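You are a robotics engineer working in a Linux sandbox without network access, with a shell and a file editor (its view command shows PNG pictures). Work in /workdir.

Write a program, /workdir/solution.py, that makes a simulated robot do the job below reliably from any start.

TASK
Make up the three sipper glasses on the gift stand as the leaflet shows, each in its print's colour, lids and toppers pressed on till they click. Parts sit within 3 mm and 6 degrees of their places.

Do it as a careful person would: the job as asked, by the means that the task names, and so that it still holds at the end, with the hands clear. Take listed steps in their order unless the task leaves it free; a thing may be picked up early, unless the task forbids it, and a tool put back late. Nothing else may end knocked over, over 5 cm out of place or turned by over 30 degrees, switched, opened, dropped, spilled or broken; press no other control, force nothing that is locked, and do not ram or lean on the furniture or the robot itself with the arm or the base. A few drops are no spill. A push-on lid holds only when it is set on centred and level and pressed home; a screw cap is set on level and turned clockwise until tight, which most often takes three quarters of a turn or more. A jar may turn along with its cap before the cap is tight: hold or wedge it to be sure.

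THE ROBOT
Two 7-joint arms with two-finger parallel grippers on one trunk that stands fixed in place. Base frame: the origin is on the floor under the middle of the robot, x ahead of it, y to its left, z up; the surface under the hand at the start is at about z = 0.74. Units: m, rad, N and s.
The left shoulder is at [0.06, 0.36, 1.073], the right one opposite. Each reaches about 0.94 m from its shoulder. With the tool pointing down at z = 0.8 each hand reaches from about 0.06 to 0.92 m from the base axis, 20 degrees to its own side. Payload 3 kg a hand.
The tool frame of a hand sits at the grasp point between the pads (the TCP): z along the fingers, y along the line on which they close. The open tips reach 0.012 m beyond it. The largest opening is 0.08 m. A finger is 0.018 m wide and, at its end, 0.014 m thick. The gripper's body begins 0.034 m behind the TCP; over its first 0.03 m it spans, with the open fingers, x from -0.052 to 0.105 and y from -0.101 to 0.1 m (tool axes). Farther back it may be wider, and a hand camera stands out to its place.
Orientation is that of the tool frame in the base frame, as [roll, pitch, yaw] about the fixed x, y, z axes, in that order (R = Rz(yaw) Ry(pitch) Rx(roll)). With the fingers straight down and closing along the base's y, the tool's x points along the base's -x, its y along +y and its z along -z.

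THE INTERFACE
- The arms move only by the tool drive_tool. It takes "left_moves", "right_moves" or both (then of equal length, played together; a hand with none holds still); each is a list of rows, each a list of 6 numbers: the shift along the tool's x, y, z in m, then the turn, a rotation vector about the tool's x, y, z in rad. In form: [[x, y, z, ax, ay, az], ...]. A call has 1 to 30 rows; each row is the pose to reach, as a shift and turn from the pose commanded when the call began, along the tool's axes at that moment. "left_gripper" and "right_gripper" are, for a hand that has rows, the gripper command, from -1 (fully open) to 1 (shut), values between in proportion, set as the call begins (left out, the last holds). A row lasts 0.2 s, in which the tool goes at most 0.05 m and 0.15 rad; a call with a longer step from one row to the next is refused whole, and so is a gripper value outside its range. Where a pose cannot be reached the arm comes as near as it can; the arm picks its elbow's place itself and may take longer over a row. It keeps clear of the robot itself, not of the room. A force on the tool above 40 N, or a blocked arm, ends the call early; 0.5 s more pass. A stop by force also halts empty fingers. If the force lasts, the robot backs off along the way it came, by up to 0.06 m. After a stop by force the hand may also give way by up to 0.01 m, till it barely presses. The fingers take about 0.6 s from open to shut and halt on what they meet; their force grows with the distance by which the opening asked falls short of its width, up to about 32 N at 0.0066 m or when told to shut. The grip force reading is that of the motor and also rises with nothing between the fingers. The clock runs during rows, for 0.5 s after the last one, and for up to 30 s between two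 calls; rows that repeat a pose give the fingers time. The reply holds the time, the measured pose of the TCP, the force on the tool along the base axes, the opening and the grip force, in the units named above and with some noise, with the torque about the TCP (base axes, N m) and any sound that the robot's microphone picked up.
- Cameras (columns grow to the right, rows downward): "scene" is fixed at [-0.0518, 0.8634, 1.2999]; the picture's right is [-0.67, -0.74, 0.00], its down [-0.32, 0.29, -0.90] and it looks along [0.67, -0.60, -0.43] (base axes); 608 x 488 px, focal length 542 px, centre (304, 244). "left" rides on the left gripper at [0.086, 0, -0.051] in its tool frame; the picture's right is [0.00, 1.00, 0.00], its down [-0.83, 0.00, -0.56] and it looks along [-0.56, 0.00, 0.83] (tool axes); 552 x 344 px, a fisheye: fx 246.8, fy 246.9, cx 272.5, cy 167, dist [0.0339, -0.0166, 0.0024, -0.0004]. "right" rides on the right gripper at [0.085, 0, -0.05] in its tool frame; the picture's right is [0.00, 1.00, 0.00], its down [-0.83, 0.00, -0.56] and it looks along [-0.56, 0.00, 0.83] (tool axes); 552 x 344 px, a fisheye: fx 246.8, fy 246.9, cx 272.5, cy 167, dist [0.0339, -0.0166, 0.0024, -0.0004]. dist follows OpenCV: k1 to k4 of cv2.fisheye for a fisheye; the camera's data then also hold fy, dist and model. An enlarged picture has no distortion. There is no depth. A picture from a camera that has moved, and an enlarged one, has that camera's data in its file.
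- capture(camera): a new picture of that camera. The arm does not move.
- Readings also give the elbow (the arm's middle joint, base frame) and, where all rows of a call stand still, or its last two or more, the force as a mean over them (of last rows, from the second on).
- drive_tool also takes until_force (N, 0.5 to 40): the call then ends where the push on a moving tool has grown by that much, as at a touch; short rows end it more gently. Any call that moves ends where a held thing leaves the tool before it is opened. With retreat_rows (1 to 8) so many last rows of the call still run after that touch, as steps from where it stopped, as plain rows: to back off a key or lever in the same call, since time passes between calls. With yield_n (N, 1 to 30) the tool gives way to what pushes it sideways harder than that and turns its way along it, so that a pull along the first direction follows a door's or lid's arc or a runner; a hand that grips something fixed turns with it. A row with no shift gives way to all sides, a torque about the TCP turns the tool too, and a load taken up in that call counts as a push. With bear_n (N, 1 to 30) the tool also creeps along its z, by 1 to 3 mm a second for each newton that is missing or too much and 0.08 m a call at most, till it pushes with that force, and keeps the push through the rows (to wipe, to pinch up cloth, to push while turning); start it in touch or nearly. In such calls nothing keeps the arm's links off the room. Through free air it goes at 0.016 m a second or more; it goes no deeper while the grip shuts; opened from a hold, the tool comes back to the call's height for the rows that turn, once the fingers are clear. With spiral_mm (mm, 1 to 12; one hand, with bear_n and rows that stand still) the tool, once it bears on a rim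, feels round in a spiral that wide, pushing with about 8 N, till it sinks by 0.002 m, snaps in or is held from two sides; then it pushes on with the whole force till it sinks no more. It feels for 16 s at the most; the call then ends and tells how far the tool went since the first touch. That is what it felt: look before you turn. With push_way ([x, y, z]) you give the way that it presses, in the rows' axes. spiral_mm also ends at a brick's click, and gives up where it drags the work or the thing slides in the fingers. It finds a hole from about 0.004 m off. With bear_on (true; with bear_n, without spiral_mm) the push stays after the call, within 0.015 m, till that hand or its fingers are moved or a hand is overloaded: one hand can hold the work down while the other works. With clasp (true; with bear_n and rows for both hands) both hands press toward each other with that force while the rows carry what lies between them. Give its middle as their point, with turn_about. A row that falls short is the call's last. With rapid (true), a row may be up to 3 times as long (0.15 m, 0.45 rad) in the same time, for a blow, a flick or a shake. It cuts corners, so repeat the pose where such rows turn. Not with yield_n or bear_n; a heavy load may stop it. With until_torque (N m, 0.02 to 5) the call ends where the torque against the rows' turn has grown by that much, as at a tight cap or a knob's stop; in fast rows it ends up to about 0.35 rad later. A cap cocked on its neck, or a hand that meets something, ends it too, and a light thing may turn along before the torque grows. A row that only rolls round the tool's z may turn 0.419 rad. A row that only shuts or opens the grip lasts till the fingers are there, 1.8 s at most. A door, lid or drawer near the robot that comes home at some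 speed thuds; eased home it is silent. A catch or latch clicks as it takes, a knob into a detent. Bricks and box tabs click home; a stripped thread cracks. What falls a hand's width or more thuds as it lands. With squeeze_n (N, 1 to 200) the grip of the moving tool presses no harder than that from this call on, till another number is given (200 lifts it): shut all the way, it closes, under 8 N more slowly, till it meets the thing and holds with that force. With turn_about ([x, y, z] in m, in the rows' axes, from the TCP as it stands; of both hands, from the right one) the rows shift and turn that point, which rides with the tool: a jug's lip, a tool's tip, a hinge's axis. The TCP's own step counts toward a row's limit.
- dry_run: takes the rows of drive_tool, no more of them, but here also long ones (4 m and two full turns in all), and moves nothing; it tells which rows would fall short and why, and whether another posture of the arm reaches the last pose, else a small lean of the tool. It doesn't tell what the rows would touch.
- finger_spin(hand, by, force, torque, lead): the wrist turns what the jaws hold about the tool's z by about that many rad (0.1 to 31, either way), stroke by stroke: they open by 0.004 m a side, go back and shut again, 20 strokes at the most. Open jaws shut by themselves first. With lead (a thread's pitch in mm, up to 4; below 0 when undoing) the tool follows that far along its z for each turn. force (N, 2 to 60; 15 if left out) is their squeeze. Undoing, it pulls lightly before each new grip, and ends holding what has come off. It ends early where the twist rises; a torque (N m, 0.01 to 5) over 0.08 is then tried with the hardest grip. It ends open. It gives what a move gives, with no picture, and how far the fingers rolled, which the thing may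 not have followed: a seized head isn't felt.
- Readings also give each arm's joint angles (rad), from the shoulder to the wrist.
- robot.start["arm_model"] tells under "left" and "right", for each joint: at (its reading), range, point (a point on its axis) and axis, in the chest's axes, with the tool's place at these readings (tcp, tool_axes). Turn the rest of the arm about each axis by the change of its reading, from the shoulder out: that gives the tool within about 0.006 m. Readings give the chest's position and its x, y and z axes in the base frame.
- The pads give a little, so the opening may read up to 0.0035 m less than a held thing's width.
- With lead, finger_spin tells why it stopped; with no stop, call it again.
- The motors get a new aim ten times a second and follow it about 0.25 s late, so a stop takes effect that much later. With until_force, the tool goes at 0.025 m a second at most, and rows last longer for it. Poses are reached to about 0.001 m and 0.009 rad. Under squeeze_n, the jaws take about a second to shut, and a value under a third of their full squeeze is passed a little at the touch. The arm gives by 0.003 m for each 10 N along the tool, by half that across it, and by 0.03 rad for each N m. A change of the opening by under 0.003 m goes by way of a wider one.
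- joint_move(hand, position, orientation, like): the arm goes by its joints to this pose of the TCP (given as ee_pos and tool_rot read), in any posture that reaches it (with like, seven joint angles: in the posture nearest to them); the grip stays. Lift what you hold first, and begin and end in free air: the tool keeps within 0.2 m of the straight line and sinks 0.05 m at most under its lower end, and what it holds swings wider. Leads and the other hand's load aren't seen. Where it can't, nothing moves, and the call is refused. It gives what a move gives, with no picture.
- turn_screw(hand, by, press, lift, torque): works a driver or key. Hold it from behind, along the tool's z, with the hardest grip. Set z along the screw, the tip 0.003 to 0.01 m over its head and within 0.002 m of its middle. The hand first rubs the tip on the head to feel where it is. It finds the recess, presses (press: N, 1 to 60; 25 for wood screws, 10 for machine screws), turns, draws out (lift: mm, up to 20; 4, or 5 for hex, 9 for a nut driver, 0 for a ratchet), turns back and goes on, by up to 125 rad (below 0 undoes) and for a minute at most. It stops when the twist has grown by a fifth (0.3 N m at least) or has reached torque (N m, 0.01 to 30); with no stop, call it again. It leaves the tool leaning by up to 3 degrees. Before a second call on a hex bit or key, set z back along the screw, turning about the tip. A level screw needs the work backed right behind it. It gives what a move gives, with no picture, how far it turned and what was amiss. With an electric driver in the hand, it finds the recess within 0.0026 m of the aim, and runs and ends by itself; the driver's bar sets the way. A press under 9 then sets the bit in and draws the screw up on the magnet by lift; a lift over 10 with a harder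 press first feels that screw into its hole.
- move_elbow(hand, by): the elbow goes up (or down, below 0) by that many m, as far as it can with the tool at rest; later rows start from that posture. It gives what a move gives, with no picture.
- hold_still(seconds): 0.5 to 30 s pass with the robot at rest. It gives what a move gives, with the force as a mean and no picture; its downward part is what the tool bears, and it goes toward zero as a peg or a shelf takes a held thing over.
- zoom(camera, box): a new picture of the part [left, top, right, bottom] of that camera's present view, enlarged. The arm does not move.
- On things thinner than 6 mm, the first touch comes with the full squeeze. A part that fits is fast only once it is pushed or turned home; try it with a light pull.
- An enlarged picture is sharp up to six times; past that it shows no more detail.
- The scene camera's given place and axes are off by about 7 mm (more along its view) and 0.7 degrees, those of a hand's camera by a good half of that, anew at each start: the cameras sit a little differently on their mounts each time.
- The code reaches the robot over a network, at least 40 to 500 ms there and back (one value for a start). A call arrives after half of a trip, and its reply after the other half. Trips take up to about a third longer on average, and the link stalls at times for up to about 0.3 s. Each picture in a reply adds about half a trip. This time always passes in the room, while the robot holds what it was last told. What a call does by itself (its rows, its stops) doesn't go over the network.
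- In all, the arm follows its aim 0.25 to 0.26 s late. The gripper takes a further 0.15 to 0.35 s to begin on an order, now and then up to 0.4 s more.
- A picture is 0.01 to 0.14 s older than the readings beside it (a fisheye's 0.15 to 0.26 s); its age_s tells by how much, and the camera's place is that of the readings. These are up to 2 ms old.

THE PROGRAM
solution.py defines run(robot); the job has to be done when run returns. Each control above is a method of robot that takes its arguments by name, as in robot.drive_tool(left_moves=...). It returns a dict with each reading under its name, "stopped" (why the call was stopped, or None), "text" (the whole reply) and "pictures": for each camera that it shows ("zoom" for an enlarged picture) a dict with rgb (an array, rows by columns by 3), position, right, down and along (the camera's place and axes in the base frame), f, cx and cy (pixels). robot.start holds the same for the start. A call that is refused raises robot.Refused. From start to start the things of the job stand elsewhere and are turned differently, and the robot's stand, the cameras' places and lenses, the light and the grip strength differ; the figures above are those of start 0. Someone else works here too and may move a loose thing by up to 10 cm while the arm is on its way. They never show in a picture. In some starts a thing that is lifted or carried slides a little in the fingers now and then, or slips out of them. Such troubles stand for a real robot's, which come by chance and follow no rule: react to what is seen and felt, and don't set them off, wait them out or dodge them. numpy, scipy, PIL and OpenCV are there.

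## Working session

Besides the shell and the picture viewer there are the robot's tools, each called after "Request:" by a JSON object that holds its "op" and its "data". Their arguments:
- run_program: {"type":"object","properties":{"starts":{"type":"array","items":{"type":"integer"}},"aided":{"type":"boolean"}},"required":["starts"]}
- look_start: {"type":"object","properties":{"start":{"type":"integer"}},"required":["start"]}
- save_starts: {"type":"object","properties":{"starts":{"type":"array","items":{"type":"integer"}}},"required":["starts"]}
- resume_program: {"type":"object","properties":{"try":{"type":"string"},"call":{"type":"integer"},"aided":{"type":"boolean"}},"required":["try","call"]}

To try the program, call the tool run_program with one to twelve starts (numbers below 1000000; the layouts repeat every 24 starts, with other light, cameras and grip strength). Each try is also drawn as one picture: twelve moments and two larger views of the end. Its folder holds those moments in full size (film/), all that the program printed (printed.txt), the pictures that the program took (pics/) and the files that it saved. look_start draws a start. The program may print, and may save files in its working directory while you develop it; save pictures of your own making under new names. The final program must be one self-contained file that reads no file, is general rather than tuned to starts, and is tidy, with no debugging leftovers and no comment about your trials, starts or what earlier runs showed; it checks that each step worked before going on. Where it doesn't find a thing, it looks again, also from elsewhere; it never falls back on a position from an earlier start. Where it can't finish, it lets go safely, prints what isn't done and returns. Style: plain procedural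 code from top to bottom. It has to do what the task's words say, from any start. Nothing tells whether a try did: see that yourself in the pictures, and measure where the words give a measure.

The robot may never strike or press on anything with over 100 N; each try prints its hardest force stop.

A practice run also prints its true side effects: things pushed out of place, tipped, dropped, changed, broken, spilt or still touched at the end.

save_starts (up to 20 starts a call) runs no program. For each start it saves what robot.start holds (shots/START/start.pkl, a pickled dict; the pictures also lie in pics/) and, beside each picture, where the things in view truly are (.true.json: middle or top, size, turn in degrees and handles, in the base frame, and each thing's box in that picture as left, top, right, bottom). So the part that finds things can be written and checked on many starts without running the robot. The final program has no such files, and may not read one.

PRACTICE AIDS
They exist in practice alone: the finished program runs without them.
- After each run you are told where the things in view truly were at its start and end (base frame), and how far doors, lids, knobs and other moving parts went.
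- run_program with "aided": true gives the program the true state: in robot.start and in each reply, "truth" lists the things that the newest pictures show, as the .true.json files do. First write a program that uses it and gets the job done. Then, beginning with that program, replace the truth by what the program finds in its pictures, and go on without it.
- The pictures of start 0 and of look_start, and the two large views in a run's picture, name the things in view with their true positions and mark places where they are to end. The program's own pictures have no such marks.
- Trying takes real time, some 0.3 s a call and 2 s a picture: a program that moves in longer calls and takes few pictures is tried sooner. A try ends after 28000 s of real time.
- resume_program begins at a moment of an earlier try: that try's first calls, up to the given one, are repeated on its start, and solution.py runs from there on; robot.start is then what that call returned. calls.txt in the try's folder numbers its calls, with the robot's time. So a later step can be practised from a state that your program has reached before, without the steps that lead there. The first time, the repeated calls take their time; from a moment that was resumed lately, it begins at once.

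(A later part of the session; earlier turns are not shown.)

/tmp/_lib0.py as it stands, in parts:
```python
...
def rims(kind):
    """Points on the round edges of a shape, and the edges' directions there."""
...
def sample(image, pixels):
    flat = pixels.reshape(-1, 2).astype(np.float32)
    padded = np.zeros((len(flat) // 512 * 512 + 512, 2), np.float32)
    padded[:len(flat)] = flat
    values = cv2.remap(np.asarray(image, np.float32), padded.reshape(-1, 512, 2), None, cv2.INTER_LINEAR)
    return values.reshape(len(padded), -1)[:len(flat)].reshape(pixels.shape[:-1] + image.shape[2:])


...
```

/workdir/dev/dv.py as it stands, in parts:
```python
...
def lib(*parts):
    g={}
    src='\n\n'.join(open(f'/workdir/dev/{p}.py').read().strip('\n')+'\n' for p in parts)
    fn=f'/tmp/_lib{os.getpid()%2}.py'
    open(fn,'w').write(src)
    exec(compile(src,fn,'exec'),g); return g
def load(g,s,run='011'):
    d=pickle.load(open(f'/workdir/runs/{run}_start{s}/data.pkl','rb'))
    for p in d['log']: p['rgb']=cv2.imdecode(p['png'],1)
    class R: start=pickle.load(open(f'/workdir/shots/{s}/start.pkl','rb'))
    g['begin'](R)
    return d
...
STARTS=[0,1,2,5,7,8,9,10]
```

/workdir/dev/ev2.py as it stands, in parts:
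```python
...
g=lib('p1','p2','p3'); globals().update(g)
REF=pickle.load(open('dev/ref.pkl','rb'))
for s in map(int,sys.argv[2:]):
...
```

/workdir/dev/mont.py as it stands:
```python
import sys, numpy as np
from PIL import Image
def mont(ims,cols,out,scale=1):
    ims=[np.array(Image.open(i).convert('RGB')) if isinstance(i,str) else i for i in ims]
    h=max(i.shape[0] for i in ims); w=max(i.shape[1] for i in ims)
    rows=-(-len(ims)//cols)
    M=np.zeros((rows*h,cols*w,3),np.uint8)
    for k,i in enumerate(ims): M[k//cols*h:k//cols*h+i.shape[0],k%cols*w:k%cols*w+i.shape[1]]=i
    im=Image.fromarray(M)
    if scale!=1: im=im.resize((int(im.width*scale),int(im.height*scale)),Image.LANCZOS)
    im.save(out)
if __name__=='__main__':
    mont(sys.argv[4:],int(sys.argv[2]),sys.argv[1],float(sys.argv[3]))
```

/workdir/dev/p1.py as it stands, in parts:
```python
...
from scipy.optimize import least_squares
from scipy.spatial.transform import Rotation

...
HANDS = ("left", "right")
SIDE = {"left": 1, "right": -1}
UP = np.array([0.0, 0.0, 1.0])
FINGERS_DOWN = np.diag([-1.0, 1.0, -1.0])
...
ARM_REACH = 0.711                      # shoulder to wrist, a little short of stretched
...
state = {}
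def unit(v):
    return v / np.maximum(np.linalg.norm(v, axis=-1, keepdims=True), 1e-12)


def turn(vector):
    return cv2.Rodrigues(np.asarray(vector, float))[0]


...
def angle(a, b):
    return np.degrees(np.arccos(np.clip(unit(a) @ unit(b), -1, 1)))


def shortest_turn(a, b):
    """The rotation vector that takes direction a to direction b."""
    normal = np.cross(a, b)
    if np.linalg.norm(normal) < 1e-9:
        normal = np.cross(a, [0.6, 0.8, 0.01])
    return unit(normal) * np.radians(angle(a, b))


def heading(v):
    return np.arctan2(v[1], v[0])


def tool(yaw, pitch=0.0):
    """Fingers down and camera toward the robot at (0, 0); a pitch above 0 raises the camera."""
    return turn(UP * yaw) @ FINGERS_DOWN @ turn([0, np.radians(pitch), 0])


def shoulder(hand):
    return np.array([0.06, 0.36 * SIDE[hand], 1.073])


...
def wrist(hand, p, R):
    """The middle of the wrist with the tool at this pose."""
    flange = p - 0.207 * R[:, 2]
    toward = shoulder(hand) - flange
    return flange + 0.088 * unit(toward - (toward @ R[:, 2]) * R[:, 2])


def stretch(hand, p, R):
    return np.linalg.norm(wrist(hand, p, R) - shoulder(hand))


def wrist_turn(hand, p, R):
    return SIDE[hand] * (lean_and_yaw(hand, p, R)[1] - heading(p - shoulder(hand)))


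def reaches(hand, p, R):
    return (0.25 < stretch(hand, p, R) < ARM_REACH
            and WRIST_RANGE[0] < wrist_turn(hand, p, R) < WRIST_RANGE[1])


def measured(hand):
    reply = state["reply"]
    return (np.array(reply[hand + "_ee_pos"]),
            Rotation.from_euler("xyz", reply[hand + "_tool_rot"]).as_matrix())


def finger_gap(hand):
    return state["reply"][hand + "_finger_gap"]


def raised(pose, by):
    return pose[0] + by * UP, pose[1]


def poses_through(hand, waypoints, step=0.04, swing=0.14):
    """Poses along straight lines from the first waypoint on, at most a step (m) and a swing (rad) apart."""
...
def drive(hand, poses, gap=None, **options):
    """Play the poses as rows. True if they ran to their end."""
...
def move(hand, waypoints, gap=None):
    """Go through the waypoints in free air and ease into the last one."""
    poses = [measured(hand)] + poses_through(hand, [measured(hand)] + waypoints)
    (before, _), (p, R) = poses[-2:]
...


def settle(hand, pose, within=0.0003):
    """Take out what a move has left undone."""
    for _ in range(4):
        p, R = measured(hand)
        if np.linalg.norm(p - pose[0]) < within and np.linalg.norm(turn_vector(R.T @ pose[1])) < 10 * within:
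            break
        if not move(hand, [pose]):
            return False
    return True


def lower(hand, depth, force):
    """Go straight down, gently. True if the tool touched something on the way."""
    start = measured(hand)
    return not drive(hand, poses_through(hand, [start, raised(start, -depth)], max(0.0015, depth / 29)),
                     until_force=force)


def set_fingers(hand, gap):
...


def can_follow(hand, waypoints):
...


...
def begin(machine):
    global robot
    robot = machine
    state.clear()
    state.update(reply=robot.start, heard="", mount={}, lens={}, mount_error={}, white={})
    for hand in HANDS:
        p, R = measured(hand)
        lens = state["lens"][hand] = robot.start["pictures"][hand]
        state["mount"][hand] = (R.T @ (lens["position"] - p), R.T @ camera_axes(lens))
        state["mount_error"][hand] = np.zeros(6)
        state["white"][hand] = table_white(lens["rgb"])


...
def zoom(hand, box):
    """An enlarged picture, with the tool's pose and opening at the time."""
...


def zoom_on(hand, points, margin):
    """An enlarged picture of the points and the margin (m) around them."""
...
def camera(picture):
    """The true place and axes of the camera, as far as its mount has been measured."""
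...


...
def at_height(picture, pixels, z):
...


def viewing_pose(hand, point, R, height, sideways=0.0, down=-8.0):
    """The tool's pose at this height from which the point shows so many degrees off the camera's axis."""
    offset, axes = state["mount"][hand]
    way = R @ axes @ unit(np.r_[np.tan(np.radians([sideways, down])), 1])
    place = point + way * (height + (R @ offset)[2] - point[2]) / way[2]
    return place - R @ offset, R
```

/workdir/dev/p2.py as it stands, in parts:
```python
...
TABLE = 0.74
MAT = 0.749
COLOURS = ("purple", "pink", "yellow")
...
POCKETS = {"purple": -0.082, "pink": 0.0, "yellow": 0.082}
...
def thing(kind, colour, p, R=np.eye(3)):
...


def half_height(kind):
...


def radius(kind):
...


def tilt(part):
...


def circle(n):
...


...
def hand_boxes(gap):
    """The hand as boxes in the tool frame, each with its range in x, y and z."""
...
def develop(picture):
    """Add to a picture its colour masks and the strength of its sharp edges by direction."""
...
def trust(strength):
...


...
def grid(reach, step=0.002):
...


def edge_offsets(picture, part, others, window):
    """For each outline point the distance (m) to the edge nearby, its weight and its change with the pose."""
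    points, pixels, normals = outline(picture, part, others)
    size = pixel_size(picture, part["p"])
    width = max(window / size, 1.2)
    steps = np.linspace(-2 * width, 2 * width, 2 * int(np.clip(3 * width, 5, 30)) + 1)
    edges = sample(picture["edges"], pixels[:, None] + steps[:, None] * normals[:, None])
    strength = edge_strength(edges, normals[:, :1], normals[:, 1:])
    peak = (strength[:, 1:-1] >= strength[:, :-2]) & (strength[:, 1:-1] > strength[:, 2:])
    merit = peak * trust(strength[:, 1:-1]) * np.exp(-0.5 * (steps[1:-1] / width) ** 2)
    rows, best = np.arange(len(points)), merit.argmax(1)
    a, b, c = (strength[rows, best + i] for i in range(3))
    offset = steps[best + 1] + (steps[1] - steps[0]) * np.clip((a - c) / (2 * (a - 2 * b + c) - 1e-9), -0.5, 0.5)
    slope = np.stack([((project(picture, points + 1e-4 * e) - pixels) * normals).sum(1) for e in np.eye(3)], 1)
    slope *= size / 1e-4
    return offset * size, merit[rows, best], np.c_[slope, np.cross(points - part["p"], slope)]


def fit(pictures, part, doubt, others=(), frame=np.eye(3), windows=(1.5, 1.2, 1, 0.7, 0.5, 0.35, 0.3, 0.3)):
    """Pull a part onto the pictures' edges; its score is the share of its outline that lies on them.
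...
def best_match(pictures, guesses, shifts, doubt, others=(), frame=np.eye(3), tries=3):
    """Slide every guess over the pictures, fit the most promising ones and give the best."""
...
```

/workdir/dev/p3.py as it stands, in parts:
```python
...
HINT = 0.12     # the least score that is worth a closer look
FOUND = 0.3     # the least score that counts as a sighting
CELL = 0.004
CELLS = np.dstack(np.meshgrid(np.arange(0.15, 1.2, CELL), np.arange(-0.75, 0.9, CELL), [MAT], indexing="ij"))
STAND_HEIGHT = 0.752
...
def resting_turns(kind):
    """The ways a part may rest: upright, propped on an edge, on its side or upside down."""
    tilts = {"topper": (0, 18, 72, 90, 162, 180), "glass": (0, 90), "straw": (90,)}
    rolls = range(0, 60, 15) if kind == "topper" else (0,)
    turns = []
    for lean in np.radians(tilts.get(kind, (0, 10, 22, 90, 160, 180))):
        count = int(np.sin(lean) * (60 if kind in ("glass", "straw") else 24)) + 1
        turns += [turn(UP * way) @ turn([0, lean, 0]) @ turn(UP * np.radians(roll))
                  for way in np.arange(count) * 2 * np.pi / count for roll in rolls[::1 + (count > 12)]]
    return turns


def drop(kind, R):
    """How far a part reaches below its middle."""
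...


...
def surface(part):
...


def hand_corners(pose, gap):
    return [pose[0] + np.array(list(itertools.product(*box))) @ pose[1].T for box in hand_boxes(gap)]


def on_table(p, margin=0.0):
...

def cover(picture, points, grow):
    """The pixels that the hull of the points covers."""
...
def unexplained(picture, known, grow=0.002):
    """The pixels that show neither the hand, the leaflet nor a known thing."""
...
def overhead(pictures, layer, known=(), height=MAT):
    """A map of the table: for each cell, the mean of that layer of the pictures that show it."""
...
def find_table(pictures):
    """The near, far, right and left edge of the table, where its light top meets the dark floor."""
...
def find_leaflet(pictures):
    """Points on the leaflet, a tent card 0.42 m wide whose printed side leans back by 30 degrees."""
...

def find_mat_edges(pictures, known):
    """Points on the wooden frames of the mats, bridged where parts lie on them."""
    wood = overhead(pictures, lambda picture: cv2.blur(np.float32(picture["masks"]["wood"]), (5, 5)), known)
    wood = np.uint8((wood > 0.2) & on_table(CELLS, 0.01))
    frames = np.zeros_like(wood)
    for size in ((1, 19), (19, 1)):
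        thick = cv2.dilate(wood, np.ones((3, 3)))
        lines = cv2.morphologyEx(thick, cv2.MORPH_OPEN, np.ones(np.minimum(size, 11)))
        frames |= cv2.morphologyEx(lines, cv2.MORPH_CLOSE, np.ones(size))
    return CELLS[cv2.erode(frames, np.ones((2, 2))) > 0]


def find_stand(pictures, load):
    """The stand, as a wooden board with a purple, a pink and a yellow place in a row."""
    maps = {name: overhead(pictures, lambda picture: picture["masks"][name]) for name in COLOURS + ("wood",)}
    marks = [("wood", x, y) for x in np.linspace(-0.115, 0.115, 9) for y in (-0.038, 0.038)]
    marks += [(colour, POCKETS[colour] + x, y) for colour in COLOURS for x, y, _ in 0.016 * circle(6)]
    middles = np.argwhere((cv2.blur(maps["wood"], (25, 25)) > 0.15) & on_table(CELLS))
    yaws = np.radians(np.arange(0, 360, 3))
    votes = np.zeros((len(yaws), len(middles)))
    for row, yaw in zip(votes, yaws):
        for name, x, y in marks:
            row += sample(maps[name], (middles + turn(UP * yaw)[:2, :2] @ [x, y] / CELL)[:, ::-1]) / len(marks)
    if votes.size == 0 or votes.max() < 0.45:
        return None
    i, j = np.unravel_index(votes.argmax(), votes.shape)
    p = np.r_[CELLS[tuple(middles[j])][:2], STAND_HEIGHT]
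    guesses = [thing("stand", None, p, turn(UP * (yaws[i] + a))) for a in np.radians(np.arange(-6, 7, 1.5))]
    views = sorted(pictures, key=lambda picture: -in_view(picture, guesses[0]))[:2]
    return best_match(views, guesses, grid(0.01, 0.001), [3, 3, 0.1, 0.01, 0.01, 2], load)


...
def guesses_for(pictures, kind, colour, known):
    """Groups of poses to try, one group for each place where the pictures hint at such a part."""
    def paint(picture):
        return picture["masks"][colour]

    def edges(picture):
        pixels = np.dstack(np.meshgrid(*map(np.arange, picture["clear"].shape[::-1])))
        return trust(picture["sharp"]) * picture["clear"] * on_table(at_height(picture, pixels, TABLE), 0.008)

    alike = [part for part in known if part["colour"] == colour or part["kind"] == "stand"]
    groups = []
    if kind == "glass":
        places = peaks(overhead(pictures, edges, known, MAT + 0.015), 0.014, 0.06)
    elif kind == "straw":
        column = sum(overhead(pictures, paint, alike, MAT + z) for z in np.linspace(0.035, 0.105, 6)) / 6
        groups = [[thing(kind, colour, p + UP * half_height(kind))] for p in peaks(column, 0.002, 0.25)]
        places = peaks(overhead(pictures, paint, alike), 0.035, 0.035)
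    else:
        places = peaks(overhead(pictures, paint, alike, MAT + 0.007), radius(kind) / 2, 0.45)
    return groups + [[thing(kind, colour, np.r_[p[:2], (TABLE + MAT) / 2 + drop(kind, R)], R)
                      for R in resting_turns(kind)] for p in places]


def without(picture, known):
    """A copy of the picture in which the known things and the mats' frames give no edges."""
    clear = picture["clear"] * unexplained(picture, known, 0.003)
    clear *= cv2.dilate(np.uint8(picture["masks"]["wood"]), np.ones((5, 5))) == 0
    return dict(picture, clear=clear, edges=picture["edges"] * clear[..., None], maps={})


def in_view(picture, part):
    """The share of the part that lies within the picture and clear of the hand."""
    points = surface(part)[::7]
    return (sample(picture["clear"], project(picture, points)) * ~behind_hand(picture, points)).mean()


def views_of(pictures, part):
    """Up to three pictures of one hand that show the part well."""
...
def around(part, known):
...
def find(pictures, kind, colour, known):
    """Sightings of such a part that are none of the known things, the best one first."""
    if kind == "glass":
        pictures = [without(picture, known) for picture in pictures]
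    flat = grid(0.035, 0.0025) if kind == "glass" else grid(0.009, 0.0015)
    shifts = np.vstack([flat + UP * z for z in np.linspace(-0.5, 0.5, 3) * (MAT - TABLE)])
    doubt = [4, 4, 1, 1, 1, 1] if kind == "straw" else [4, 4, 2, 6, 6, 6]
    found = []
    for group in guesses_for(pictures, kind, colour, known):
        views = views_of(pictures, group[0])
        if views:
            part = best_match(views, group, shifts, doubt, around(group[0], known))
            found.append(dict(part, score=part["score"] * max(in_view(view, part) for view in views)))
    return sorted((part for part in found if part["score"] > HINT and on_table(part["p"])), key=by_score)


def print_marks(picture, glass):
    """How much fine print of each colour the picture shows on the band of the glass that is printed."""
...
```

```bash
cd /workdir
python3 - <<'E'
s=open('dev/p1.py').read()
a=s.index('def settle('); b=s.index('def lower(')
s=s[:a]+'''def line_up(hand, point, target):
    """Bring a point of the tool frame over the target while sinking by 3 mm; the joints' steps average out."""
    for share in (1, 1 / 2, 1 / 3):
        p, R = measured(hand)
        drive(hand, [(p + (target - p - R @ point) * [share, share, 0] - 0.001 * UP, R)] * 2)


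'''+s[b:]
a=s.index('def viewing_pose(')
s=s[:a].rstrip()+'\n'
open('dev/p1.py','w').write(s)
E
cat > dev/p4.py <<'E'
# ------------------------------------------------------------------ planning the moves

# For each kind: the height on its axis where it is gripped, the band that the pads may touch, its width.
GRIPS = {"boot": (0.011, (-0.010, 0.0105), 0.0574), "glass": (0.029, (-0.036, 0.043), 0.0498),
         "lid": (0.0075, (-0.002, 0.0089), 0.053), "straw": (0.056, (-0.066, 0.065), 0.0081),
         "topper": (0.005, (0.0017, 0.0084), 0.026)}
# For each kind: what it is set on, its middle's height over that one's, and how deep it goes in.
SEATS = {"boot": ("stand", 0.0108, 0.0066), "glass": ("boot", 0.0345, 0.019), "lid": ("glass", 0.045, 0.007),
         "straw": ("lid", -0.0155, 0.0904), "topper": ("straw", 0.0645, 0.010)}
PITCHES = sorted(range(-165, 181, 15), key=abs)
SPARE = 0.011  # how much wider than a part the fingers open


def others(*keys):
    return [part for key, part in state["things"].items() if key not in keys]


def obstacles(*keys):
    """Points on all that is known to stand on the table, these things left out."""
    return np.vstack([state["leaflet"], state["steps"]] + [surface(part) for part in others(*keys)])


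def support_key(key):
    below = SEATS[key[0]][0]
    return below, None if below == "stand" else key[1]


def home(key, support):
    """The part as it is to sit on its support."""
    kind, colour = key
    offset = [POCKETS[colour] * (kind == "boot"), 0, SEATS[kind][1]]
    return thing(kind, colour, support["p"] + support["R"] @ offset, state["things"]["stand", None]["R"])


def carried(pose, held):
    """A part that is given in the tool frame, in the base frame."""
    return dict(held, p=pose[0] + pose[1] @ held["p"], R=pose[1] @ held["R"])


def in_hand(pose, part):
    return dict(part, p=(part["p"] - pose[0]) @ pose[1], R=pose[1].T @ part["R"])


def box_distances(pose, boxes, points):
    q = np.float32((points - pose[0]) @ pose[1])
    q = q[(abs(q) < [0.16, 0.14, 0.3]).all(1)][:, None]
    outside = np.maximum(np.maximum(np.float32(boxes[..., 0]) - q, q - np.float32(boxes[..., 1])), 0)
    return np.sqrt((outside * outside).sum(-1).min(0, initial=1))


def room(hand, pose, gap, points):
    """How far the fingers, and the rest of the hand and the forearm, stay from the points and the furniture."""
    distances = box_distances(pose, hand_boxes(gap), points)
    start = wrist(hand, *pose)
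    tall = points[points[:, 2] > min(start[2], shoulder(hand)[2]) - 0.1] - start
    way = unit(shoulder(hand) - start)
    forearm = np.linalg.norm(tall - np.maximum(tall @ way, 0)[:, None] * way, axis=1).min(initial=1) - 0.07
    corners = hand_corners(pose, gap)[6:].reshape(-1, 3)
    _, far, right, left = state["table"]
    return distances[:6].min(), min(distances[6:].min(), forearm, corners[:, 2].min() - MAT, start[2] - 0.07 - MAT,
                                    far + 0.02 - corners[:, 0].max(), corners[:, 1].min() - right + 0.025,
                                    left + 0.12 - corners[:, 1].max())


def pose_cost(hand, pose, gap, points):
    """How awkward and tight a pose is; infinite where it is out of reach or hits something."""
    p, R = pose
    if R[2, 2] > 0.1 or not reaches(hand, p, R):
        return np.inf
    fingers, body = room(hand, pose, gap, points)
    if fingers < 0.0015 or body < 0.005:
        return np.inf
    return (3 * max(0, 1 - fingers / 0.008) + 3 * max(0, 1 - body / 0.025) + (angle(R[:, 2], -UP) / 50) ** 2
            + 0.15 * (wrist_turn(hand, p, R) + 0.3) ** 2 + 20 * max(0, stretch(hand, p, R) - 0.67)
            + 4 * max(0, -SIDE[hand] * p[1]))


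def cheapest(options):
    return min(options, key=lambda option: option[0], default=(np.inf, None))


def grip_poses(part, pitch):
    """Tool poses that hold the part at this pitch to its axis, with the fingertips just clear of the ground."""
    height, band, width = GRIPS[part["kind"]]
    axis, petals = part["R"][:, 2], part["kind"] == "topper"
    frame = part["R"] if petals else turn(shortest_turn(UP, axis)) @ turn(UP * heading(axis))
    touched = part["p"] + np.linspace(*band, 40)[:, None] * axis
    ground = part["p"][2] - drop(part["kind"], part["R"])
    for yaw in range(0, 360, 30 if petals else 15):
        R = frame @ tool(np.radians(yaw), pitch)
        if R[2, 2] > -0.55 or abs(R[2, 1]) > 0.42:
            continue
        p = part["p"] + height * axis
        lowest = hand_corners((p, R), width + SPARE)[:6, :, 2].min()
        for risk, floor in ((0, max(ground, MAT) + 0.002), (1, ground + 0.0012)):
            pose = raised((p, R), max(0, floor - lowest))
            x, _, z = ((touched - pose[0]) @ R).T
            purchase = np.minimum(0.009 - abs(x), 0.009 - abs(z - 0.003)).max()
            if purchase > 0.0015:
                yield risk + 400 * max(0, 0.005 - purchase) + 2 * abs(R[2, 1]) + 1.5 * (petals and yaw % 60 > 0), pose


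def put_poses(held, goal):
    """Tool poses that set the held part at the goal, upright or on its side as that is."""
    axis = FINGERS_DOWN @ held["R"][:, 2]
    upright = tilt(goal) < 45
    base = turn(shortest_turn(axis, UP if upright else axis * [1, 1, 0] + [1e-6, 0, 0])) @ FINGERS_DOWN
    first = heading(goal["R"][:, 0]) - heading(base @ held["R"][:, 0])
    for yaw in range(0, 360, 60 if held["kind"] == "topper" and upright else 15):
        R = turn(UP * (first + np.radians(yaw))) @ base
        yield goal["p"] - R @ held["p"], R


def best_put(hand, held, goal, points):
    gap = GRIPS[held["kind"]][2] + SPARE
    floor = goal["p"][2] - drop(goal["kind"], goal["R"]) - 0.005
    return cheapest((pose_cost(hand, pose, gap, points), pose) for pose in put_poses(held, goal)
                    if hand_corners(pose, gap)[:6, :, 2].min() > floor)


def rests(key, points):
    """Free places where the part can be set down for a better grip, each with what the detour costs."""
    kind, colour = key
    goal = home(key, state["things"][support_key(key)])
    if kind == "straw":
        empty = [holder for holder in others() if holder["kind"] == "holder"
                 and all(np.linalg.norm((part["p"] - holder["p"])[:2]) > 0.02 for part in others() if part is not holder)]
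        places = [(3, thing(kind, colour, holder["p"] + UP * (half_height(kind) - half_height("holder"))))
                  for holder in empty]
    else:
        places = []
    spots = CELLS[::5, ::5][on_table(CELLS[::5, ::5], 0.06)] - UP * (MAT - TABLE)
    free = [KDTree(cloud[:, :2]).query(spots[:, :2])[0] - radius(kind)
            for cloud in (points, points[points[:, 2] > MAT + 0.03])]
    merit = np.minimum(free[0], 0.04) + np.minimum(free[1], 0.1) - 0.1 * np.linalg.norm(spots - goal["p"], axis=1)
    for hands in (HANDS[:1], HANDS[1:], HANDS):
        good = (free[0] > 0.012) & np.all([np.linalg.norm((spots - shoulder(hand))[:, :2], axis=1) < 0.72
                                           for hand in hands], 0)
        if good.any() and all(stretch(hand, goal["p"], FINGERS_DOWN) < ARM_REACH for hand in hands):
            spot = spots[good][merit[good].argmax()]
            for detour, R in ((3, np.eye(3)), (9, turn([0, np.pi / 2, 0])))[kind == "straw":]:
                places.append((detour, thing(kind, colour, spot + UP * drop(kind, R), R)))
    return places


def plan(key):
    """The best way to move the part: a hand, a grip, and its place or a rest on the way there."""
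    part, gap = state["things"][key], GRIPS[key[0]][2] + SPARE
    points = obstacles(key)
    goals = [(0, dict(home(key, state["things"][support_key(key)]), final=True))] + rests(key, points)
    jobs, bound = [], np.inf
    for hand, pitch in itertools.product(HANDS, PITCHES):
        cost, pose = cheapest((cost + pose_cost(hand, pose, gap, points), pose) for cost, pose in grip_poses(part, pitch))
        for detour, goal in goals:
            steady = (pitch / 25) ** 2 if goal.get("final") else 0
            if cost + detour + steady < bound + 3:
                put_cost, put = best_put(hand, in_hand(pose, part), goal, points)
                jobs.append((cost + detour + steady + put_cost, dict(hand=hand, pose=pose, goal=goal, put=put)))
                bound = min(bound, jobs[-1][0])
    for cost, job in sorted(jobs, key=lambda option: option[0])[:12]:
        if cost < np.inf and can_follow(job["hand"], [raised(pose, by) for pose in (job["pose"], job["put"])
                                                      for by in (0.1, 0, 0.1)]):
            return job
    return None


def is_free(hand, pose, gap, points, held=None, margin=0.015):
    """Whether the hand and what it holds keep this margin at the pose."""
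    if held:
        skin = surface(held)
        if box_distances(pose, np.array([[skin.min(0), skin.max(0)]]).transpose(0, 2, 1), points)[0] < margin:
            return False
        if (pose[0] + skin @ pose[1].T)[:, 2].min() < MAT + margin:
            return False
    return pose[0][2] > MAT + 0.015 + margin and min(room(hand, pose, gap, points)) > margin


def lifted(hand, pose, gap, points, held=None, margin=0.015):
    """The pose, raised until it is free."""
    while pose[0][2] < 1.1 and not is_free(hand, pose, gap, points, held, margin):
        pose = raised(pose, 0.004)
    return pose


def travel(hand, goal, gap=None, held=None):
    """Up as far as needed, across and down to the goal. True on arrival."""
    start = measured(hand)
    points = obstacles(held and (held["kind"], held["colour"]))
    inner = state["table"][2] + 0.11
    height = max(start[0][2], goal[0][2])
    while True:
        way = [(np.r_[p[0], max(p[1], limit), height], R)
               for (p, R), limit in ((start, -1), (start, inner), (goal, inner), (goal, -1))]
        if height > 1.08 or all(is_free(hand, pose, max(gap or 0, finger_gap(hand)), points, held)
                                for pose in way[:1] + poses_through(hand, way, 0.015)):
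            return move(hand, way + [goal], gap)
        height += 0.012


def park(hand):
    pose = np.array([0.36, 0.38 * SIDE[hand], 1.08]), tool(0)
    if np.linalg.norm(measured(hand)[0] - pose[0]) > 0.02:
        p, R = measured(hand)
        move(hand, [(np.r_[p[:2], 1.08], R), pose])


def other_hand(hand):
    return HANDS[hand == HANDS[0]]
E
cat > dev/p5.py <<'E'
# ------------------------------------------------------------------ looking around

SURVEY = {"left": (0.12, 0.36, 0.58), "right": (-0.05, -0.27)}
# Yaw and pitch (degrees), height of the tool and the target's place in the picture (degrees right, down).
MOUNT_VIEWS = [(-80, 0, 0.93, 0, 5), (-40, 0, 0.93, 28, -25), (-20, -15, 0.95, 0, 0), (0, 20, 1.08, 0, 0),
               (0, 28, 0.93, 0, 5), (40, 0, 0.93, -28, -25), (40, 0, 1.08, 25, -15), (80, 0, 0.93, 0, 5)]


def survey(shift):
    """Wide pictures of the whole table from above."""
    pictures = []
    for hand in HANDS:
        park(other_hand(hand))
        p, R = measured(hand)
        move(hand, [(np.r_[p[:2], 1.08], R)], gap=0)
        for x, pitch, ys in ((0.68 - shift, 3, SURVEY[hand]), (0.5 - shift, 15, SURVEY[hand][::-1])):
            for y in ys:
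                move(hand, [(np.array([x, y - SIDE[hand] * shift, 1.08]), tool(0, pitch))])
                pictures.append(develop(zoom(hand, [142, 0, 402, 260])))
    state["leaflet"] = np.zeros((0, 3))
    state["table"] = find_table(pictures)
    state["leaflet"] = find_leaflet(pictures)
    return pictures


def measure_mount(hand, pictures):
    """Find how the camera sits on the hand, from views of one lid or boot. True if they agree."""
    park(other_hand(hand))
    own = [picture for picture in pictures if picture["hand"] == hand]
    seen = [part for picture in own for colour in COLOURS for kind in ("lid", "boot")
            for part in find([picture], kind, colour, [])[:1] if part["score"] > 0.48]
    if not seen:
        return False
    target = min(seen, key=lambda part: np.linalg.norm(part["p"][:2] - [0.52, 0.2 * SIDE[hand]]) + tilt(part) / 200)
    offset, axes = state["mount"][hand]
    sightings = []
    for yaw, pitch, height, right, down in MOUNT_VIEWS:
        R = tool(heading(target["p"] - shoulder(hand)) + np.radians(yaw), pitch)
        way = R @ axes @ np.r_[np.tan(np.radians([right, down])), 1]
        p = target["p"] + way * (height + (R @ offset)[2] - target["p"][2]) / way[2] - R @ offset
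        pose = lifted(hand, (p, R), 0, obstacles(), margin=0.04)
        if reaches(hand, *pose) and is_free(hand, pose, 0, obstacles()) and travel(hand, pose):
            picture = develop(zoom_on(hand, target["p"], 0.055))
            part = best_match([picture], [target], grid(0.026, 0.0015), [6, 6, 6, 5, 5, 5])
            part = fit([picture], part, [20, 20, 20, 5, 5, 5])
            if part["score"] > 0.5:
                place, view = camera(picture)
                sightings.append((picture, (part["p"] - place) @ view))

    def misfit(x):
        state["mount_error"][hand] = x[:6]
        rows = [x[:3] / 0.006, x[3:6] / 0.01, (x[8:] - target["p"][2]) / 0.01]
        for picture, q in sightings:
            place, view = camera(picture)
            miss = (x[6:] - place) @ view - q
            along = miss @ unit(q)
            rows += [(miss - along * unit(q)) / 0.0002, [along / 0.003]]
        return np.concatenate(rows)

    result = least_squares(misfit, np.r_[np.zeros(6), target["p"]], loss="soft_l1", x_scale=1e-3)
    return len(sightings) >= 5 and np.median(abs(misfit(result.x))) < 2


def look_at(hand, part, R, distance, side):
    """Bring the camera near the part, the tool turned about as given, and take a picture of it."""
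    middle = part["p"] + GRIPS[part["kind"]][0] * part["R"][:, 2]
    outward = np.cross(unit((middle - shoulder(hand)) * [1, 1, 0]), UP)
    gap = max(GRIPS[part["kind"]][2] + SPARE, 0.04)
    points = obstacles()
    for lean, sign in itertools.product(np.radians(range(0, 50, 8)), (1, -1)):
        leaning = turn(outward * lean) @ R
        p = middle + UP * distance / 2 - leaning @ [0, sign * side, distance / 2]
        pose = lifted(hand, (p, leaning), gap, points)
        if reaches(hand, *pose) and is_free(hand, pose, gap, points):
            travel(hand, pose, gap)
            break
    return develop(zoom_on(hand, surface(part)[::9], 0.022))


def track(pictures, part, guesses, shifts, doubt, known, frame=np.eye(3)):
    """The part near where it is expected, or from the wider guesses if that fits clearly better."""
    near = best_match(pictures, [part], grid(0.002, 0.001), doubt, known, frame)
    far = best_match(pictures, guesses, shifts, doubt, known, frame)
    return far if far["score"] > 1.15 * near["score"] else near


def examine(hand, part, R, known):
    """Look at a loose part from two sides. Gives it as measured (or None) and the pictures."""
    park(other_hand(hand))
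    pictures = [look_at(hand, part, R, distance, side) for distance, side in ((0.11, 0.07), (0.07, 0))]
    doubt = [3, 3, 3, 5, 5, 5]
    turns = [part["R"] @ turn(UP * np.radians(roll)) @ turn([flip, 0, 0]) for flip in (0, np.pi)
             for roll in (range(0, 60, 10) if part["kind"] == "topper" else [0])]
    found = [best_match(pictures, [dict(part, R=R) for R in turns], cube(0.006, 0.0015), doubt, around(part, known))]
    if found[0]["score"] < SURE[part["kind"]]:
        found += [other for other in find(pictures, part["kind"], part["colour"], known)
                  if part["kind"] != "glass" or np.linalg.norm(other["p"] - part["p"]) < 0.045]
    best = min(found, key=by_score)
    best = dict(fit(pictures, best, doubt, around(best, known)), score=best["score"])
    still = fit(pictures[-1:], best, [0.5] * 6, around(best, known))["score"] > FOUND
    return (best if best["score"] > FOUND and still else None), pictures


def identify_glasses(pictures, colours):
    """Find the glasses that are still missing and tell them apart by the colours of their prints."""
    things = state["things"]
    hints = find(pictures, "glass", None, others())
    glasses, evidence = [], []
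    things.update({("hint", i): hint for i, hint in enumerate(hints) if hint["score"] > FOUND})
    for hint in hints:
        if len(glasses) == len(colours) or any(np.linalg.norm(hint["p"] - glass["p"]) < 0.045 for glass in glasses):
            continue
        hand = min(HANDS, key=lambda hand: np.linalg.norm(hint["p"] - shoulder(hand)))
        known = [part for key, part in things.items() if key[0] != "hint"] + glasses
        glass, views = examine(hand, hint, tool(heading(hint["p"] - shoulder(hand))), known)
        if glass:
            glasses.append(glass)
            evidence.append(sum(print_marks(view, glass) for view in views))
    for key in [key for key in things if key[0] == "hint"]:
        del things[key]
    if len(glasses) == len(colours):
        order = max(itertools.permutations(colours), key=lambda order: sum(
            np.log(marks[COLOURS.index(colour)] + 30) for marks, colour in zip(evidence, order)))
        things.update({("glass", colour): dict(glass, colour=colour) for glass, colour in zip(glasses, order)})


def take_stock(pictures):
    """Find the stand and all parts that are not on it yet. True if none is missing."""
    things, done = state["things"], state["done"]
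    loose = [key for key in itertools.product(("lid", "boot", "straw", "topper", "glass"), COLOURS) if key not in done]
    before = {key: things.pop(key) for key in loose if key in things}
    if not done:
        things.clear()
        stand = find_stand(pictures, [])
        if stand is None:
            return False
        things["stand", None] = stand
    for key in loose:
        kind, colour = key
        if kind != "glass":
            things.update({key: part for part in find(pictures, kind, colour, others())[:1]})
        elif key in before:
            glass = best_match(views_of(pictures, before[key]), [before[key]], cube(0.003, 0.0015), [2] * 6)
            if glass["score"] > 0.7 * before[key]["score"]:
                things[key] = before[key]
        if kind == "straw" and key in things and tilt(things[key]) < 10:
            things.setdefault(("holder", colour), thing("holder", None, things[key]["p"] + UP * (half_height("holder") - half_height(kind))))
    missing = [colour for colour in COLOURS if ("glass", colour) not in things]
    if missing:
        identify_glasses(pictures, missing)
    state["steps"] = find_steps(pictures, others())
    return all(key in things for key in loose)


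def look_around():
    """Survey the table and take stock, from other places again if something is missing."""
    return any(take_stock(survey(shift)) for shift in (0, 0.06, 0.12))


# ------------------------------------------------------------------ handling a part

def holds(hand, kind):
    return abs(finger_gap(hand) - GRIPS[kind][2] + 0.001) < 0.0035


def let_go(hand, kind):
    """Open the fingers and rise straight off the part."""
    set_fingers(hand, GRIPS[kind][2] + SPARE)
    move(hand, [raised(measured(hand), 0.035)])


def pick(key):
    """Find the part, grip it and lift it. Gives the job with the part in the tool frame, or None."""
    things, kind = state["things"], key[0]
    job, hand = plan(key), None
    while job and job["hand"] != hand:
        hand = job["hand"]
        part = examine(hand, things[key], job["pose"][1], others(key))[0]
        if part is None:
            return None
        things[key] = part
        job = plan(key)
    if job is None:
        return None
    gap = GRIPS[kind][2] + SPARE
    tips = hand_corners(job["pose"], gap)[:6, :, 2].min()
    above = raised(job["pose"], surface(things[key])[:, 2].max() - tips + 0.008)
    if not (travel(hand, above, gap) and move(hand, [above])):
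        return None
    if lower(hand, measured(hand)[0][2] - job["pose"][0][2], 3):
        move(hand, [raised(measured(hand), 0.001)])
    if measured(hand)[0][2] < job["pose"][0][2] + 0.004:
        set_fingers(hand, 0)
    if not holds(hand, kind):
        let_go(hand, kind)
        return None
    held = in_hand(measured(hand), things[key])
    held["p"][1] = 0
    held["R"] = turn(shortest_turn(held["R"][:, 2], held["R"][:, 2] * [1, 0, 1])) @ held["R"]
    return dict(job, held=held)


def check_grip(hand, held, also=()):
    """Measure how the part sits in the fingers. Gives that, and the picture with the part left out."""
    pose = measured(hand)
    part = carried(pose, held)
    picture = develop(zoom_on(hand, np.vstack([surface(part)[::9], *also]), 0.008))
    rolls = np.radians([0, -20, 20] if held["kind"] == "topper" else [0])
    swings = np.radians(np.arange(-24, 25, 2 if held["kind"] in ("straw", "glass") else 6))
    guesses = [carried((pose[0], pose[1] @ turn([0, swing, 0])), dict(held, R=held["R"] @ turn(UP * roll)))
               for swing in swings for roll in rolls]
    shifts = grid(0.008, 0.001)[:, [0, 2, 1]] * [held["kind"] != "straw", 1, 1]
    doubt = [0.4 if held["kind"] == "straw" else 1.5, 0.7, 2, 1.5, 3, 6]
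    part = track([picture], part, guesses, shifts @ pose[1].T, doubt, (), pose[1])
    return (in_hand(pose, part) if part["score"] > HINT else held), blanked(picture, cover(picture, surface(part), 0.001))


def set_down(job, held):
    """Stand or lay the held part on a free spot of the table."""
    hand, key = job["hand"], (held["kind"], held["colour"])
    for rise in (0.03, 0.016):
        pose = best_put(hand, held, job["goal"], obstacles(key))[1]
        if pose is None or not travel(hand, raised(pose, rise), held=held):
            return
        held = check_grip(hand, held)[0]
    lower(hand, 0.021, 2.5)
    state["things"][key] = carried(measured(hand), held)
    let_go(hand, held["kind"])


def find_support(pictures, key):
    """The support as the pictures show it, or None."""
    support = state["things"][key]
    doubt = [3, 3, 2, 1, 1, 0.1] if key[0] != "stand" else [3, 3, 2, 0.2, 0.2, 1]
    support = track(pictures, support, [support], cube(0.008, 0.001), doubt, around(support, others(key, *state["held"])))
    return support if support["score"] > HINT else None


def insert(job, held):
    """Line the held part up over its support by eye and push it in. True if it went all the way."""
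    hand, kind, things = job["hand"], held["kind"], state["things"]
    key = kind, held["colour"]
    below = support_key(key) if job["goal"].get("final") else next(
        name for name, part in things.items() if name[0] == "holder" and np.allclose(part["p"][:2], job["goal"]["p"][:2]))
    depth = SEATS[kind][2] if below[0] != "holder" else 0.03
    goal, points, pictures = job["goal"], obstacles(key), []
    for attempt in range(10):
        pose = best_put(hand, held, goal, points)[1]
        if pose is None or not holds(hand, kind):
            return False
        over = raised(pose, depth + 0.006)
        if attempt == 0:
            views = [lifted(hand, (over[0] + over[1] @ [-0.03, side, 0], over[1]), finger_gap(hand), points, held)
                     for side in (0.03, -0.03)]
            arrived = travel(hand, min(views, key=lambda view: view[0][2] + stretch(hand, *view) / 10), held=held)
        elif attempt == 1:
            arrived = travel(hand, over, held=held)
        else:
            arrived = move(hand, [over])
        if not arrived:
            return False
        mouth = goal["p"] + UP * (depth - half_height(kind))
        held, picture = check_grip(hand, held, [mouth + 0.03 * circle(8)])
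        pictures = pictures[:1] + [picture]
        support = find_support(pictures, below)
        if support is None:
            return False
        things[below] = support
        goal = home(key, support) if below[0] != "holder" else dict(goal, p=np.r_[support["p"][:2], goal["p"][2]])
        if attempt == 0 or tilt(carried(measured(hand), held)) > 2:
            continue
        foot = held["p"] - half_height(kind) * held["R"][:, 2]
        line_up(hand, foot, goal["p"])
        state["heard"] = ""
        lower(hand, carried(measured(hand), held)["p"][2] - goal["p"][2] + 0.004, 3)
        if kind in ("lid", "topper") and "snap" not in state["heard"] and carried(measured(hand), held)["p"][2] < goal["p"][2] + depth / 2:
            lower(hand, 0.008, 15)
        short = carried(measured(hand), held)["p"][2] - goal["p"][2]
        if "snap" in state["heard"] if kind in ("lid", "topper") else short < 0.003:
            things[key] = goal
            return holds(hand, kind)
        move(hand, [raised(measured(hand), depth + 0.006 - short)])
    return False


def sits_right(hand, key):
    """Look whether the part that was just let go sits on its place."""
    things = state["things"]
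    part = things[key]
    move(hand, [raised(measured(hand), 0.02)])
    picture = develop(zoom_on(hand, surface(part)[::9], 0.015))
    seen = track([picture], part, [part], grid(0.008, 0.001), [2, 2, 1, 3, 3, 3], around(part, others(key)))
    things[key] = seen
    return seen["score"] > HINT and np.linalg.norm(seen["p"] - part["p"]) < 0.003 and tilt(seen) < 5


def assemble(key):
    """Take one part to its place. True when it sits there."""
    for _ in range(6):
        job = pick(key)
        if job:
            hand, held = job["hand"], job["held"]
            state["held"] = [key]
            final = job["goal"].get("final")
            if final or key[0] == "straw" and tilt(job["goal"]) < 45:
                placed = insert(job, held)
                if placed:
                    let_go(hand, key[0])
                    if final and sits_right(hand, key):
                        return True
                    continue
            else:
                set_down(job, held)
                continue
            let_go(hand, key[0])
        if not look_around():
            return False
    return False


def run(machine):
    begin(machine)
    state.update(things={}, done=set(), steps=np.zeros((0, 3)), held=[])
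    pictures = survey(0)
    for hand in HANDS:
        measure_mount(hand, pictures)
    state["leaflet"] = find_leaflet(pictures)
    if take_stock(pictures) or look_around():
        for key in itertools.product(SEATS, COLOURS):
            if not assemble(key):
                break
            state["done"].add(key)
    for hand in HANDS:
        park(hand)
    for kind, colour in itertools.product(SEATS, COLOURS):
        if (kind, colour) not in state["done"]:
            print(f"Not done: the {colour} {kind} is not in its place.")
E
python3 - <<'E'
s=open('dev/p3.py').read()
a=s.index('def find_mat_edges('); b=s.index('def find_stand(')
s=s[:a]+'''def edges_on_table(picture):
    pixels = np.dstack(np.meshgrid(*map(np.arange, picture["clear"].shape[::-1])))
    return trust(picture["sharp"]) * picture["clear"] * on_table(at_height(picture, pixels, TABLE), 0.008)


def find_steps(pictures, known):
    """Points on the mats' rims and on whatever else lies on the table unexplained."""
    lines = overhead(pictures, lambda picture: cv2.blur(edges_on_table(picture), (5, 5)), known)
    return CELLS[lines > 0.3]


'''+s[b:]
a=s.index('    def edges(picture):'); b=s.index('    alike = [part')
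s=s[:a]+s[b:]
s=s.replace('overhead(pictures, edges, known','overhead(pictures, edges_on_table, known')
a=s.index('def without('); b=s.index('def in_view(')
s=s[:a]+'''def blanked(picture, mask):
    """A copy of the picture in which the masked pixels count as hidden."""
    clear = picture["clear"] * ~mask
    return dict(picture, clear=clear, edges=picture["edges"] * clear[..., None], maps={})


'''+s[b:]
s=s.replace('''        pictures = [without(picture, known) for picture in pictures]
''','''        pictures = [blanked(picture, ~unexplained(picture, known, 0.003)
                            | ndimage.binary_dilation(picture["masks"]["wood"], iterations=2)) for picture in pictures]
''')
s=s.replace('''    return [pose[0] + np.array(list(itertools.product(*box))) @ pose[1].T for box in hand_boxes(gap)]''','''    return pose[0] + hand_boxes(gap)[:, [0, 1, 2], CORNERS] @ pose[1].T''')
s=s.replace('CELL = 0.004\n','SURE = {"boot": 0.6, "glass": 0.65, "lid": 0.65, "straw": 0.4, "topper": 0.52}\nCORNERS = list(itertools.product((0, 1), repeat=3))\nCELL = 0.004\n')
s=s.replace('"glass": (0, 90), "straw"','"glass": (0, 90, 180), "straw"')
open('dev/p3.py','w').write(s)
s=open('dev/p2.py').read()
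s=s.replace('''def edge_offsets(''','''def cube(reach, step):
    return np.vstack([grid(reach, step) + UP * z for z in step * np.arange(-2, 3)])


def edge_offsets(''')
open('dev/p2.py','w').write(s)
s=open('dev/p1.py').read()
s=s.replace('from scipy.spatial.transform','from scipy.spatial import KDTree\nfrom scipy.spatial.transform')
open('dev/p1.py','w').write(s)
E
cat > /tmp/e.py <<'E'
from dv import *
g=lib('p1','p2','p3','p4'); globals().update(g)
REF=pickle.load(open('dev/ref.pkl','rb'))
ims=[]
for s in (0,5,9,10):
    d=load(g,s)
    for hand in HANDS: state['mount_error'][hand]=REF[s,hand]
    pics=[develop(p) for p in d['log'] if p['tag']=='survey']
    state['leaflet']=np.zeros((0,3)); state['table']=find_table(pics); state['leaflet']=find_leaflet(pics)
    known=[find_stand(pics,[])]+[thing(kind(t),colour(t),t['centre']) for t in d['truth'] if kind(t) in('lid','boot','straw','topper','glass')]
    known+=[thing('holder',None,k['p']-[0,0,.051]) for k in known if k['kind']=='straw']
    lines = overhead(pics, lambda picture: cv2.blur(edges_on_table(picture), (5, 5)), known)
    im=np.dstack([np.uint8(np.clip(lines*400,0,255))]*3); im[lines>.3]=(255,0,0)
    ims.append(im[60:200,40:370])
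mont(ims,2,'/tmp/m.png',2.2)
E
./py /tmp/e.py
```

```text
(no output)
```

View /tmp/m.png

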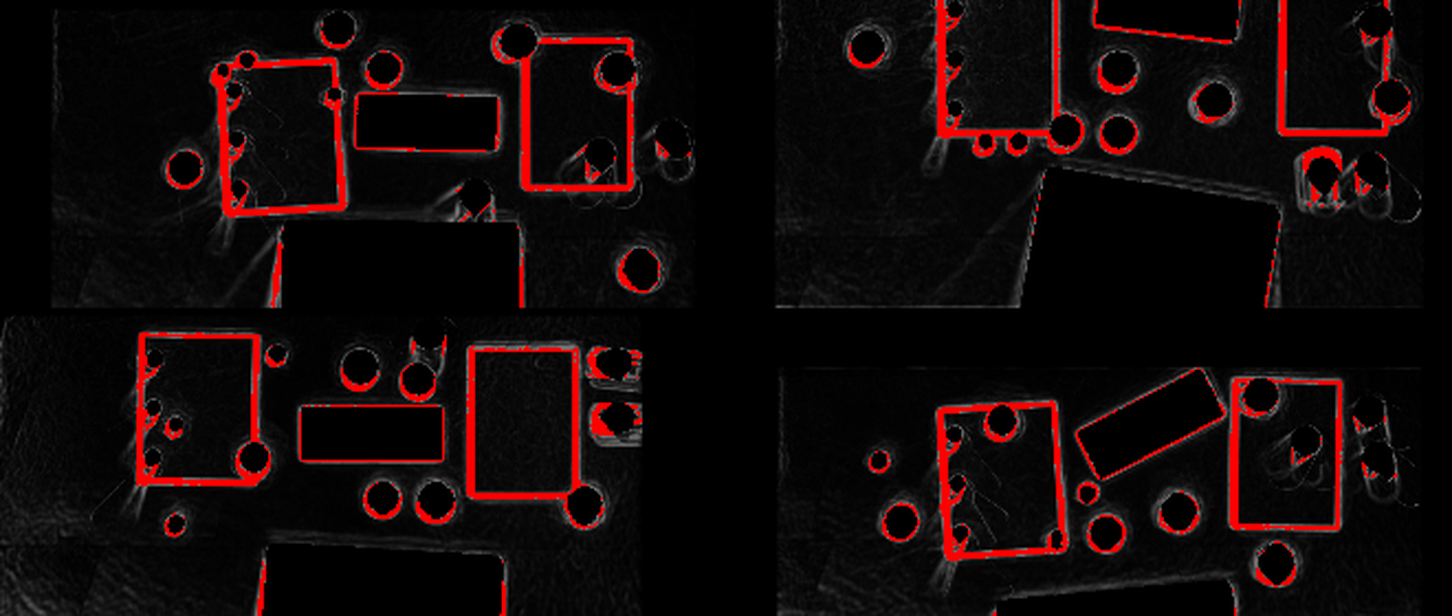

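```bash
cd /workdir; python3 - <<'E'
s=open('dev/p3.py').read()
a=s.index('def find_steps('); b=s.index('def find_stand(')
s=s[:a]+'''def find_mats(pictures, known):
    """A map of the cells that the two mats cover, from the rectangles of their rims."""
    lines = overhead(pictures, lambda picture: cv2.blur(edges_on_table(picture), (5, 5)), known)
    mats = np.zeros_like(lines)
    for _ in range(2):
        matches = []
        for width, yaw in itertools.product((0.188, 0.204), range(-10, 11)):
            corners = cv2.boxPoints(((40, 40), (width / CELL, 0.262 / CELL), yaw))
            rim = cv2.polylines(np.zeros((81, 81), np.float32), [np.int32(corners * 8)], True, 1, shift=3)
            _, vote, _, middle = cv2.minMaxLoc(cv2.filter2D(lines * (1 - mats), -1, rim / rim.sum()))
            matches.append((vote, corners - 40 + middle))
        vote, corners = max(matches, key=lambda match: match[0])
        if vote > 0.2:
            cv2.fillConvexPoly(mats, np.int32(corners * 8), 1, shift=3)
    return cv2.dilate(mats, np.ones((3, 3)))


def on_mat(points):
    return sample(state["mats"], (points[..., 1::-1] - CELLS[0, 0, 1::-1]) / CELL) > 0.5


'''+s[b:]
open('dev/p3.py','w').write(s)
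s=open('dev/p4.py').read()
s=s.replace('''[state["leaflet"], state["steps"]]''','''[state["leaflet"]]''')
a=s.index('        lowest = hand_corners((p, R), width + SPARE)'); b=s.index('def put_poses(')
s=s[:a]+'''        corners = hand_corners((p, R), width + SPARE)[:6]
        step = (MAT - TABLE) * (ground < (TABLE + MAT) / 2) * on_mat(corners).any(1)
        pose = raised((p, R), max(0, (ground + step + 0.0015 - corners[..., 2].min(1)).max()))
        x, _, z = ((touched - pose[0]) @ R).T
        purchase = np.minimum(0.009 - abs(x), 0.009 - abs(z - 0.003)).max()
        if purchase > 0.001:
            yield 500 * max(0, 0.005 - purchase) + 2 * abs(R[2, 1]) + 1.5 * (petals and yaw % 60 > 0), pose


'''+s[b:]
s=s.replace('''    spots = CELLS[::5, ::5][on_table(CELLS[::5, ::5], 0.06)] - UP * (MAT - TABLE)
''','''    spots = CELLS[::5, ::5][on_table(CELLS[::5, ::5], 0.06)]
    spots = spots[on_mat(spots[:, None] + 0.05 * circle(16)).std(1) == 0]
    spots[:, 2] = np.where(on_mat(spots), MAT, TABLE)
''')
open('dev/p4.py','w').write(s)
s=open('dev/p5.py').read()
s=s.replace('''state["steps"] = find_steps(pictures, others())''','''state["mats"] = find_mats(pictures, others())''').replace(' steps=np.zeros((0, 3)),','')
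open('dev/p5.py','w').write(s)
E
cat > /tmp/e.py <<'E'
from dv import *
g=lib('p1','p2','p3','p4'); globals().update(g)
REF=pickle.load(open('dev/ref.pkl','rb'))
ims=[]
for s in STARTS:
    d=load(g,s)
    for hand in HANDS: state['mount_error'][hand]=REF[s,hand]
    pics=[develop(p) for p in d['log'] if p['tag']=='survey']
    state['leaflet']=np.zeros((0,3)); state['table']=find_table(pics); state['leaflet']=find_leaflet(pics)
    known=[find_stand(pics,[])]+[thing(kind(t),colour(t),t['centre']) for t in d['truth'] if kind(t) in('lid','boot','straw','topper','glass')]
    known+=[thing('holder',None,k['p']-[0,0,.051]) for k in known if k['kind']=='straw']
    state['mats']=M=find_mats(pics,known)
    im=np.uint8(np.dstack([overhead(pics,lambda p:p['rgb'][...,i]) for i in range(3)]))
    im[(M>0)&(cv2.erode(M,np.ones((3,3)))==0)]=(255,0,0)
    ims.append(im[40:190,70:370])
    print([ (int(on_mat(np.array([t['centre']]))[0]),t['foot_top_z'][0]) for t in d['truth'] if t['tilt']==0 and on_mat(np.array([t['centre']]))[0]!=(t['foot_top_z'][0]>.745)])
mont(ims,3,'/tmp/m.png',1.7)
E
./py /tmp/e.py
```

```text
[]
[]
[]
[]
[]
[]
[]
[]
```

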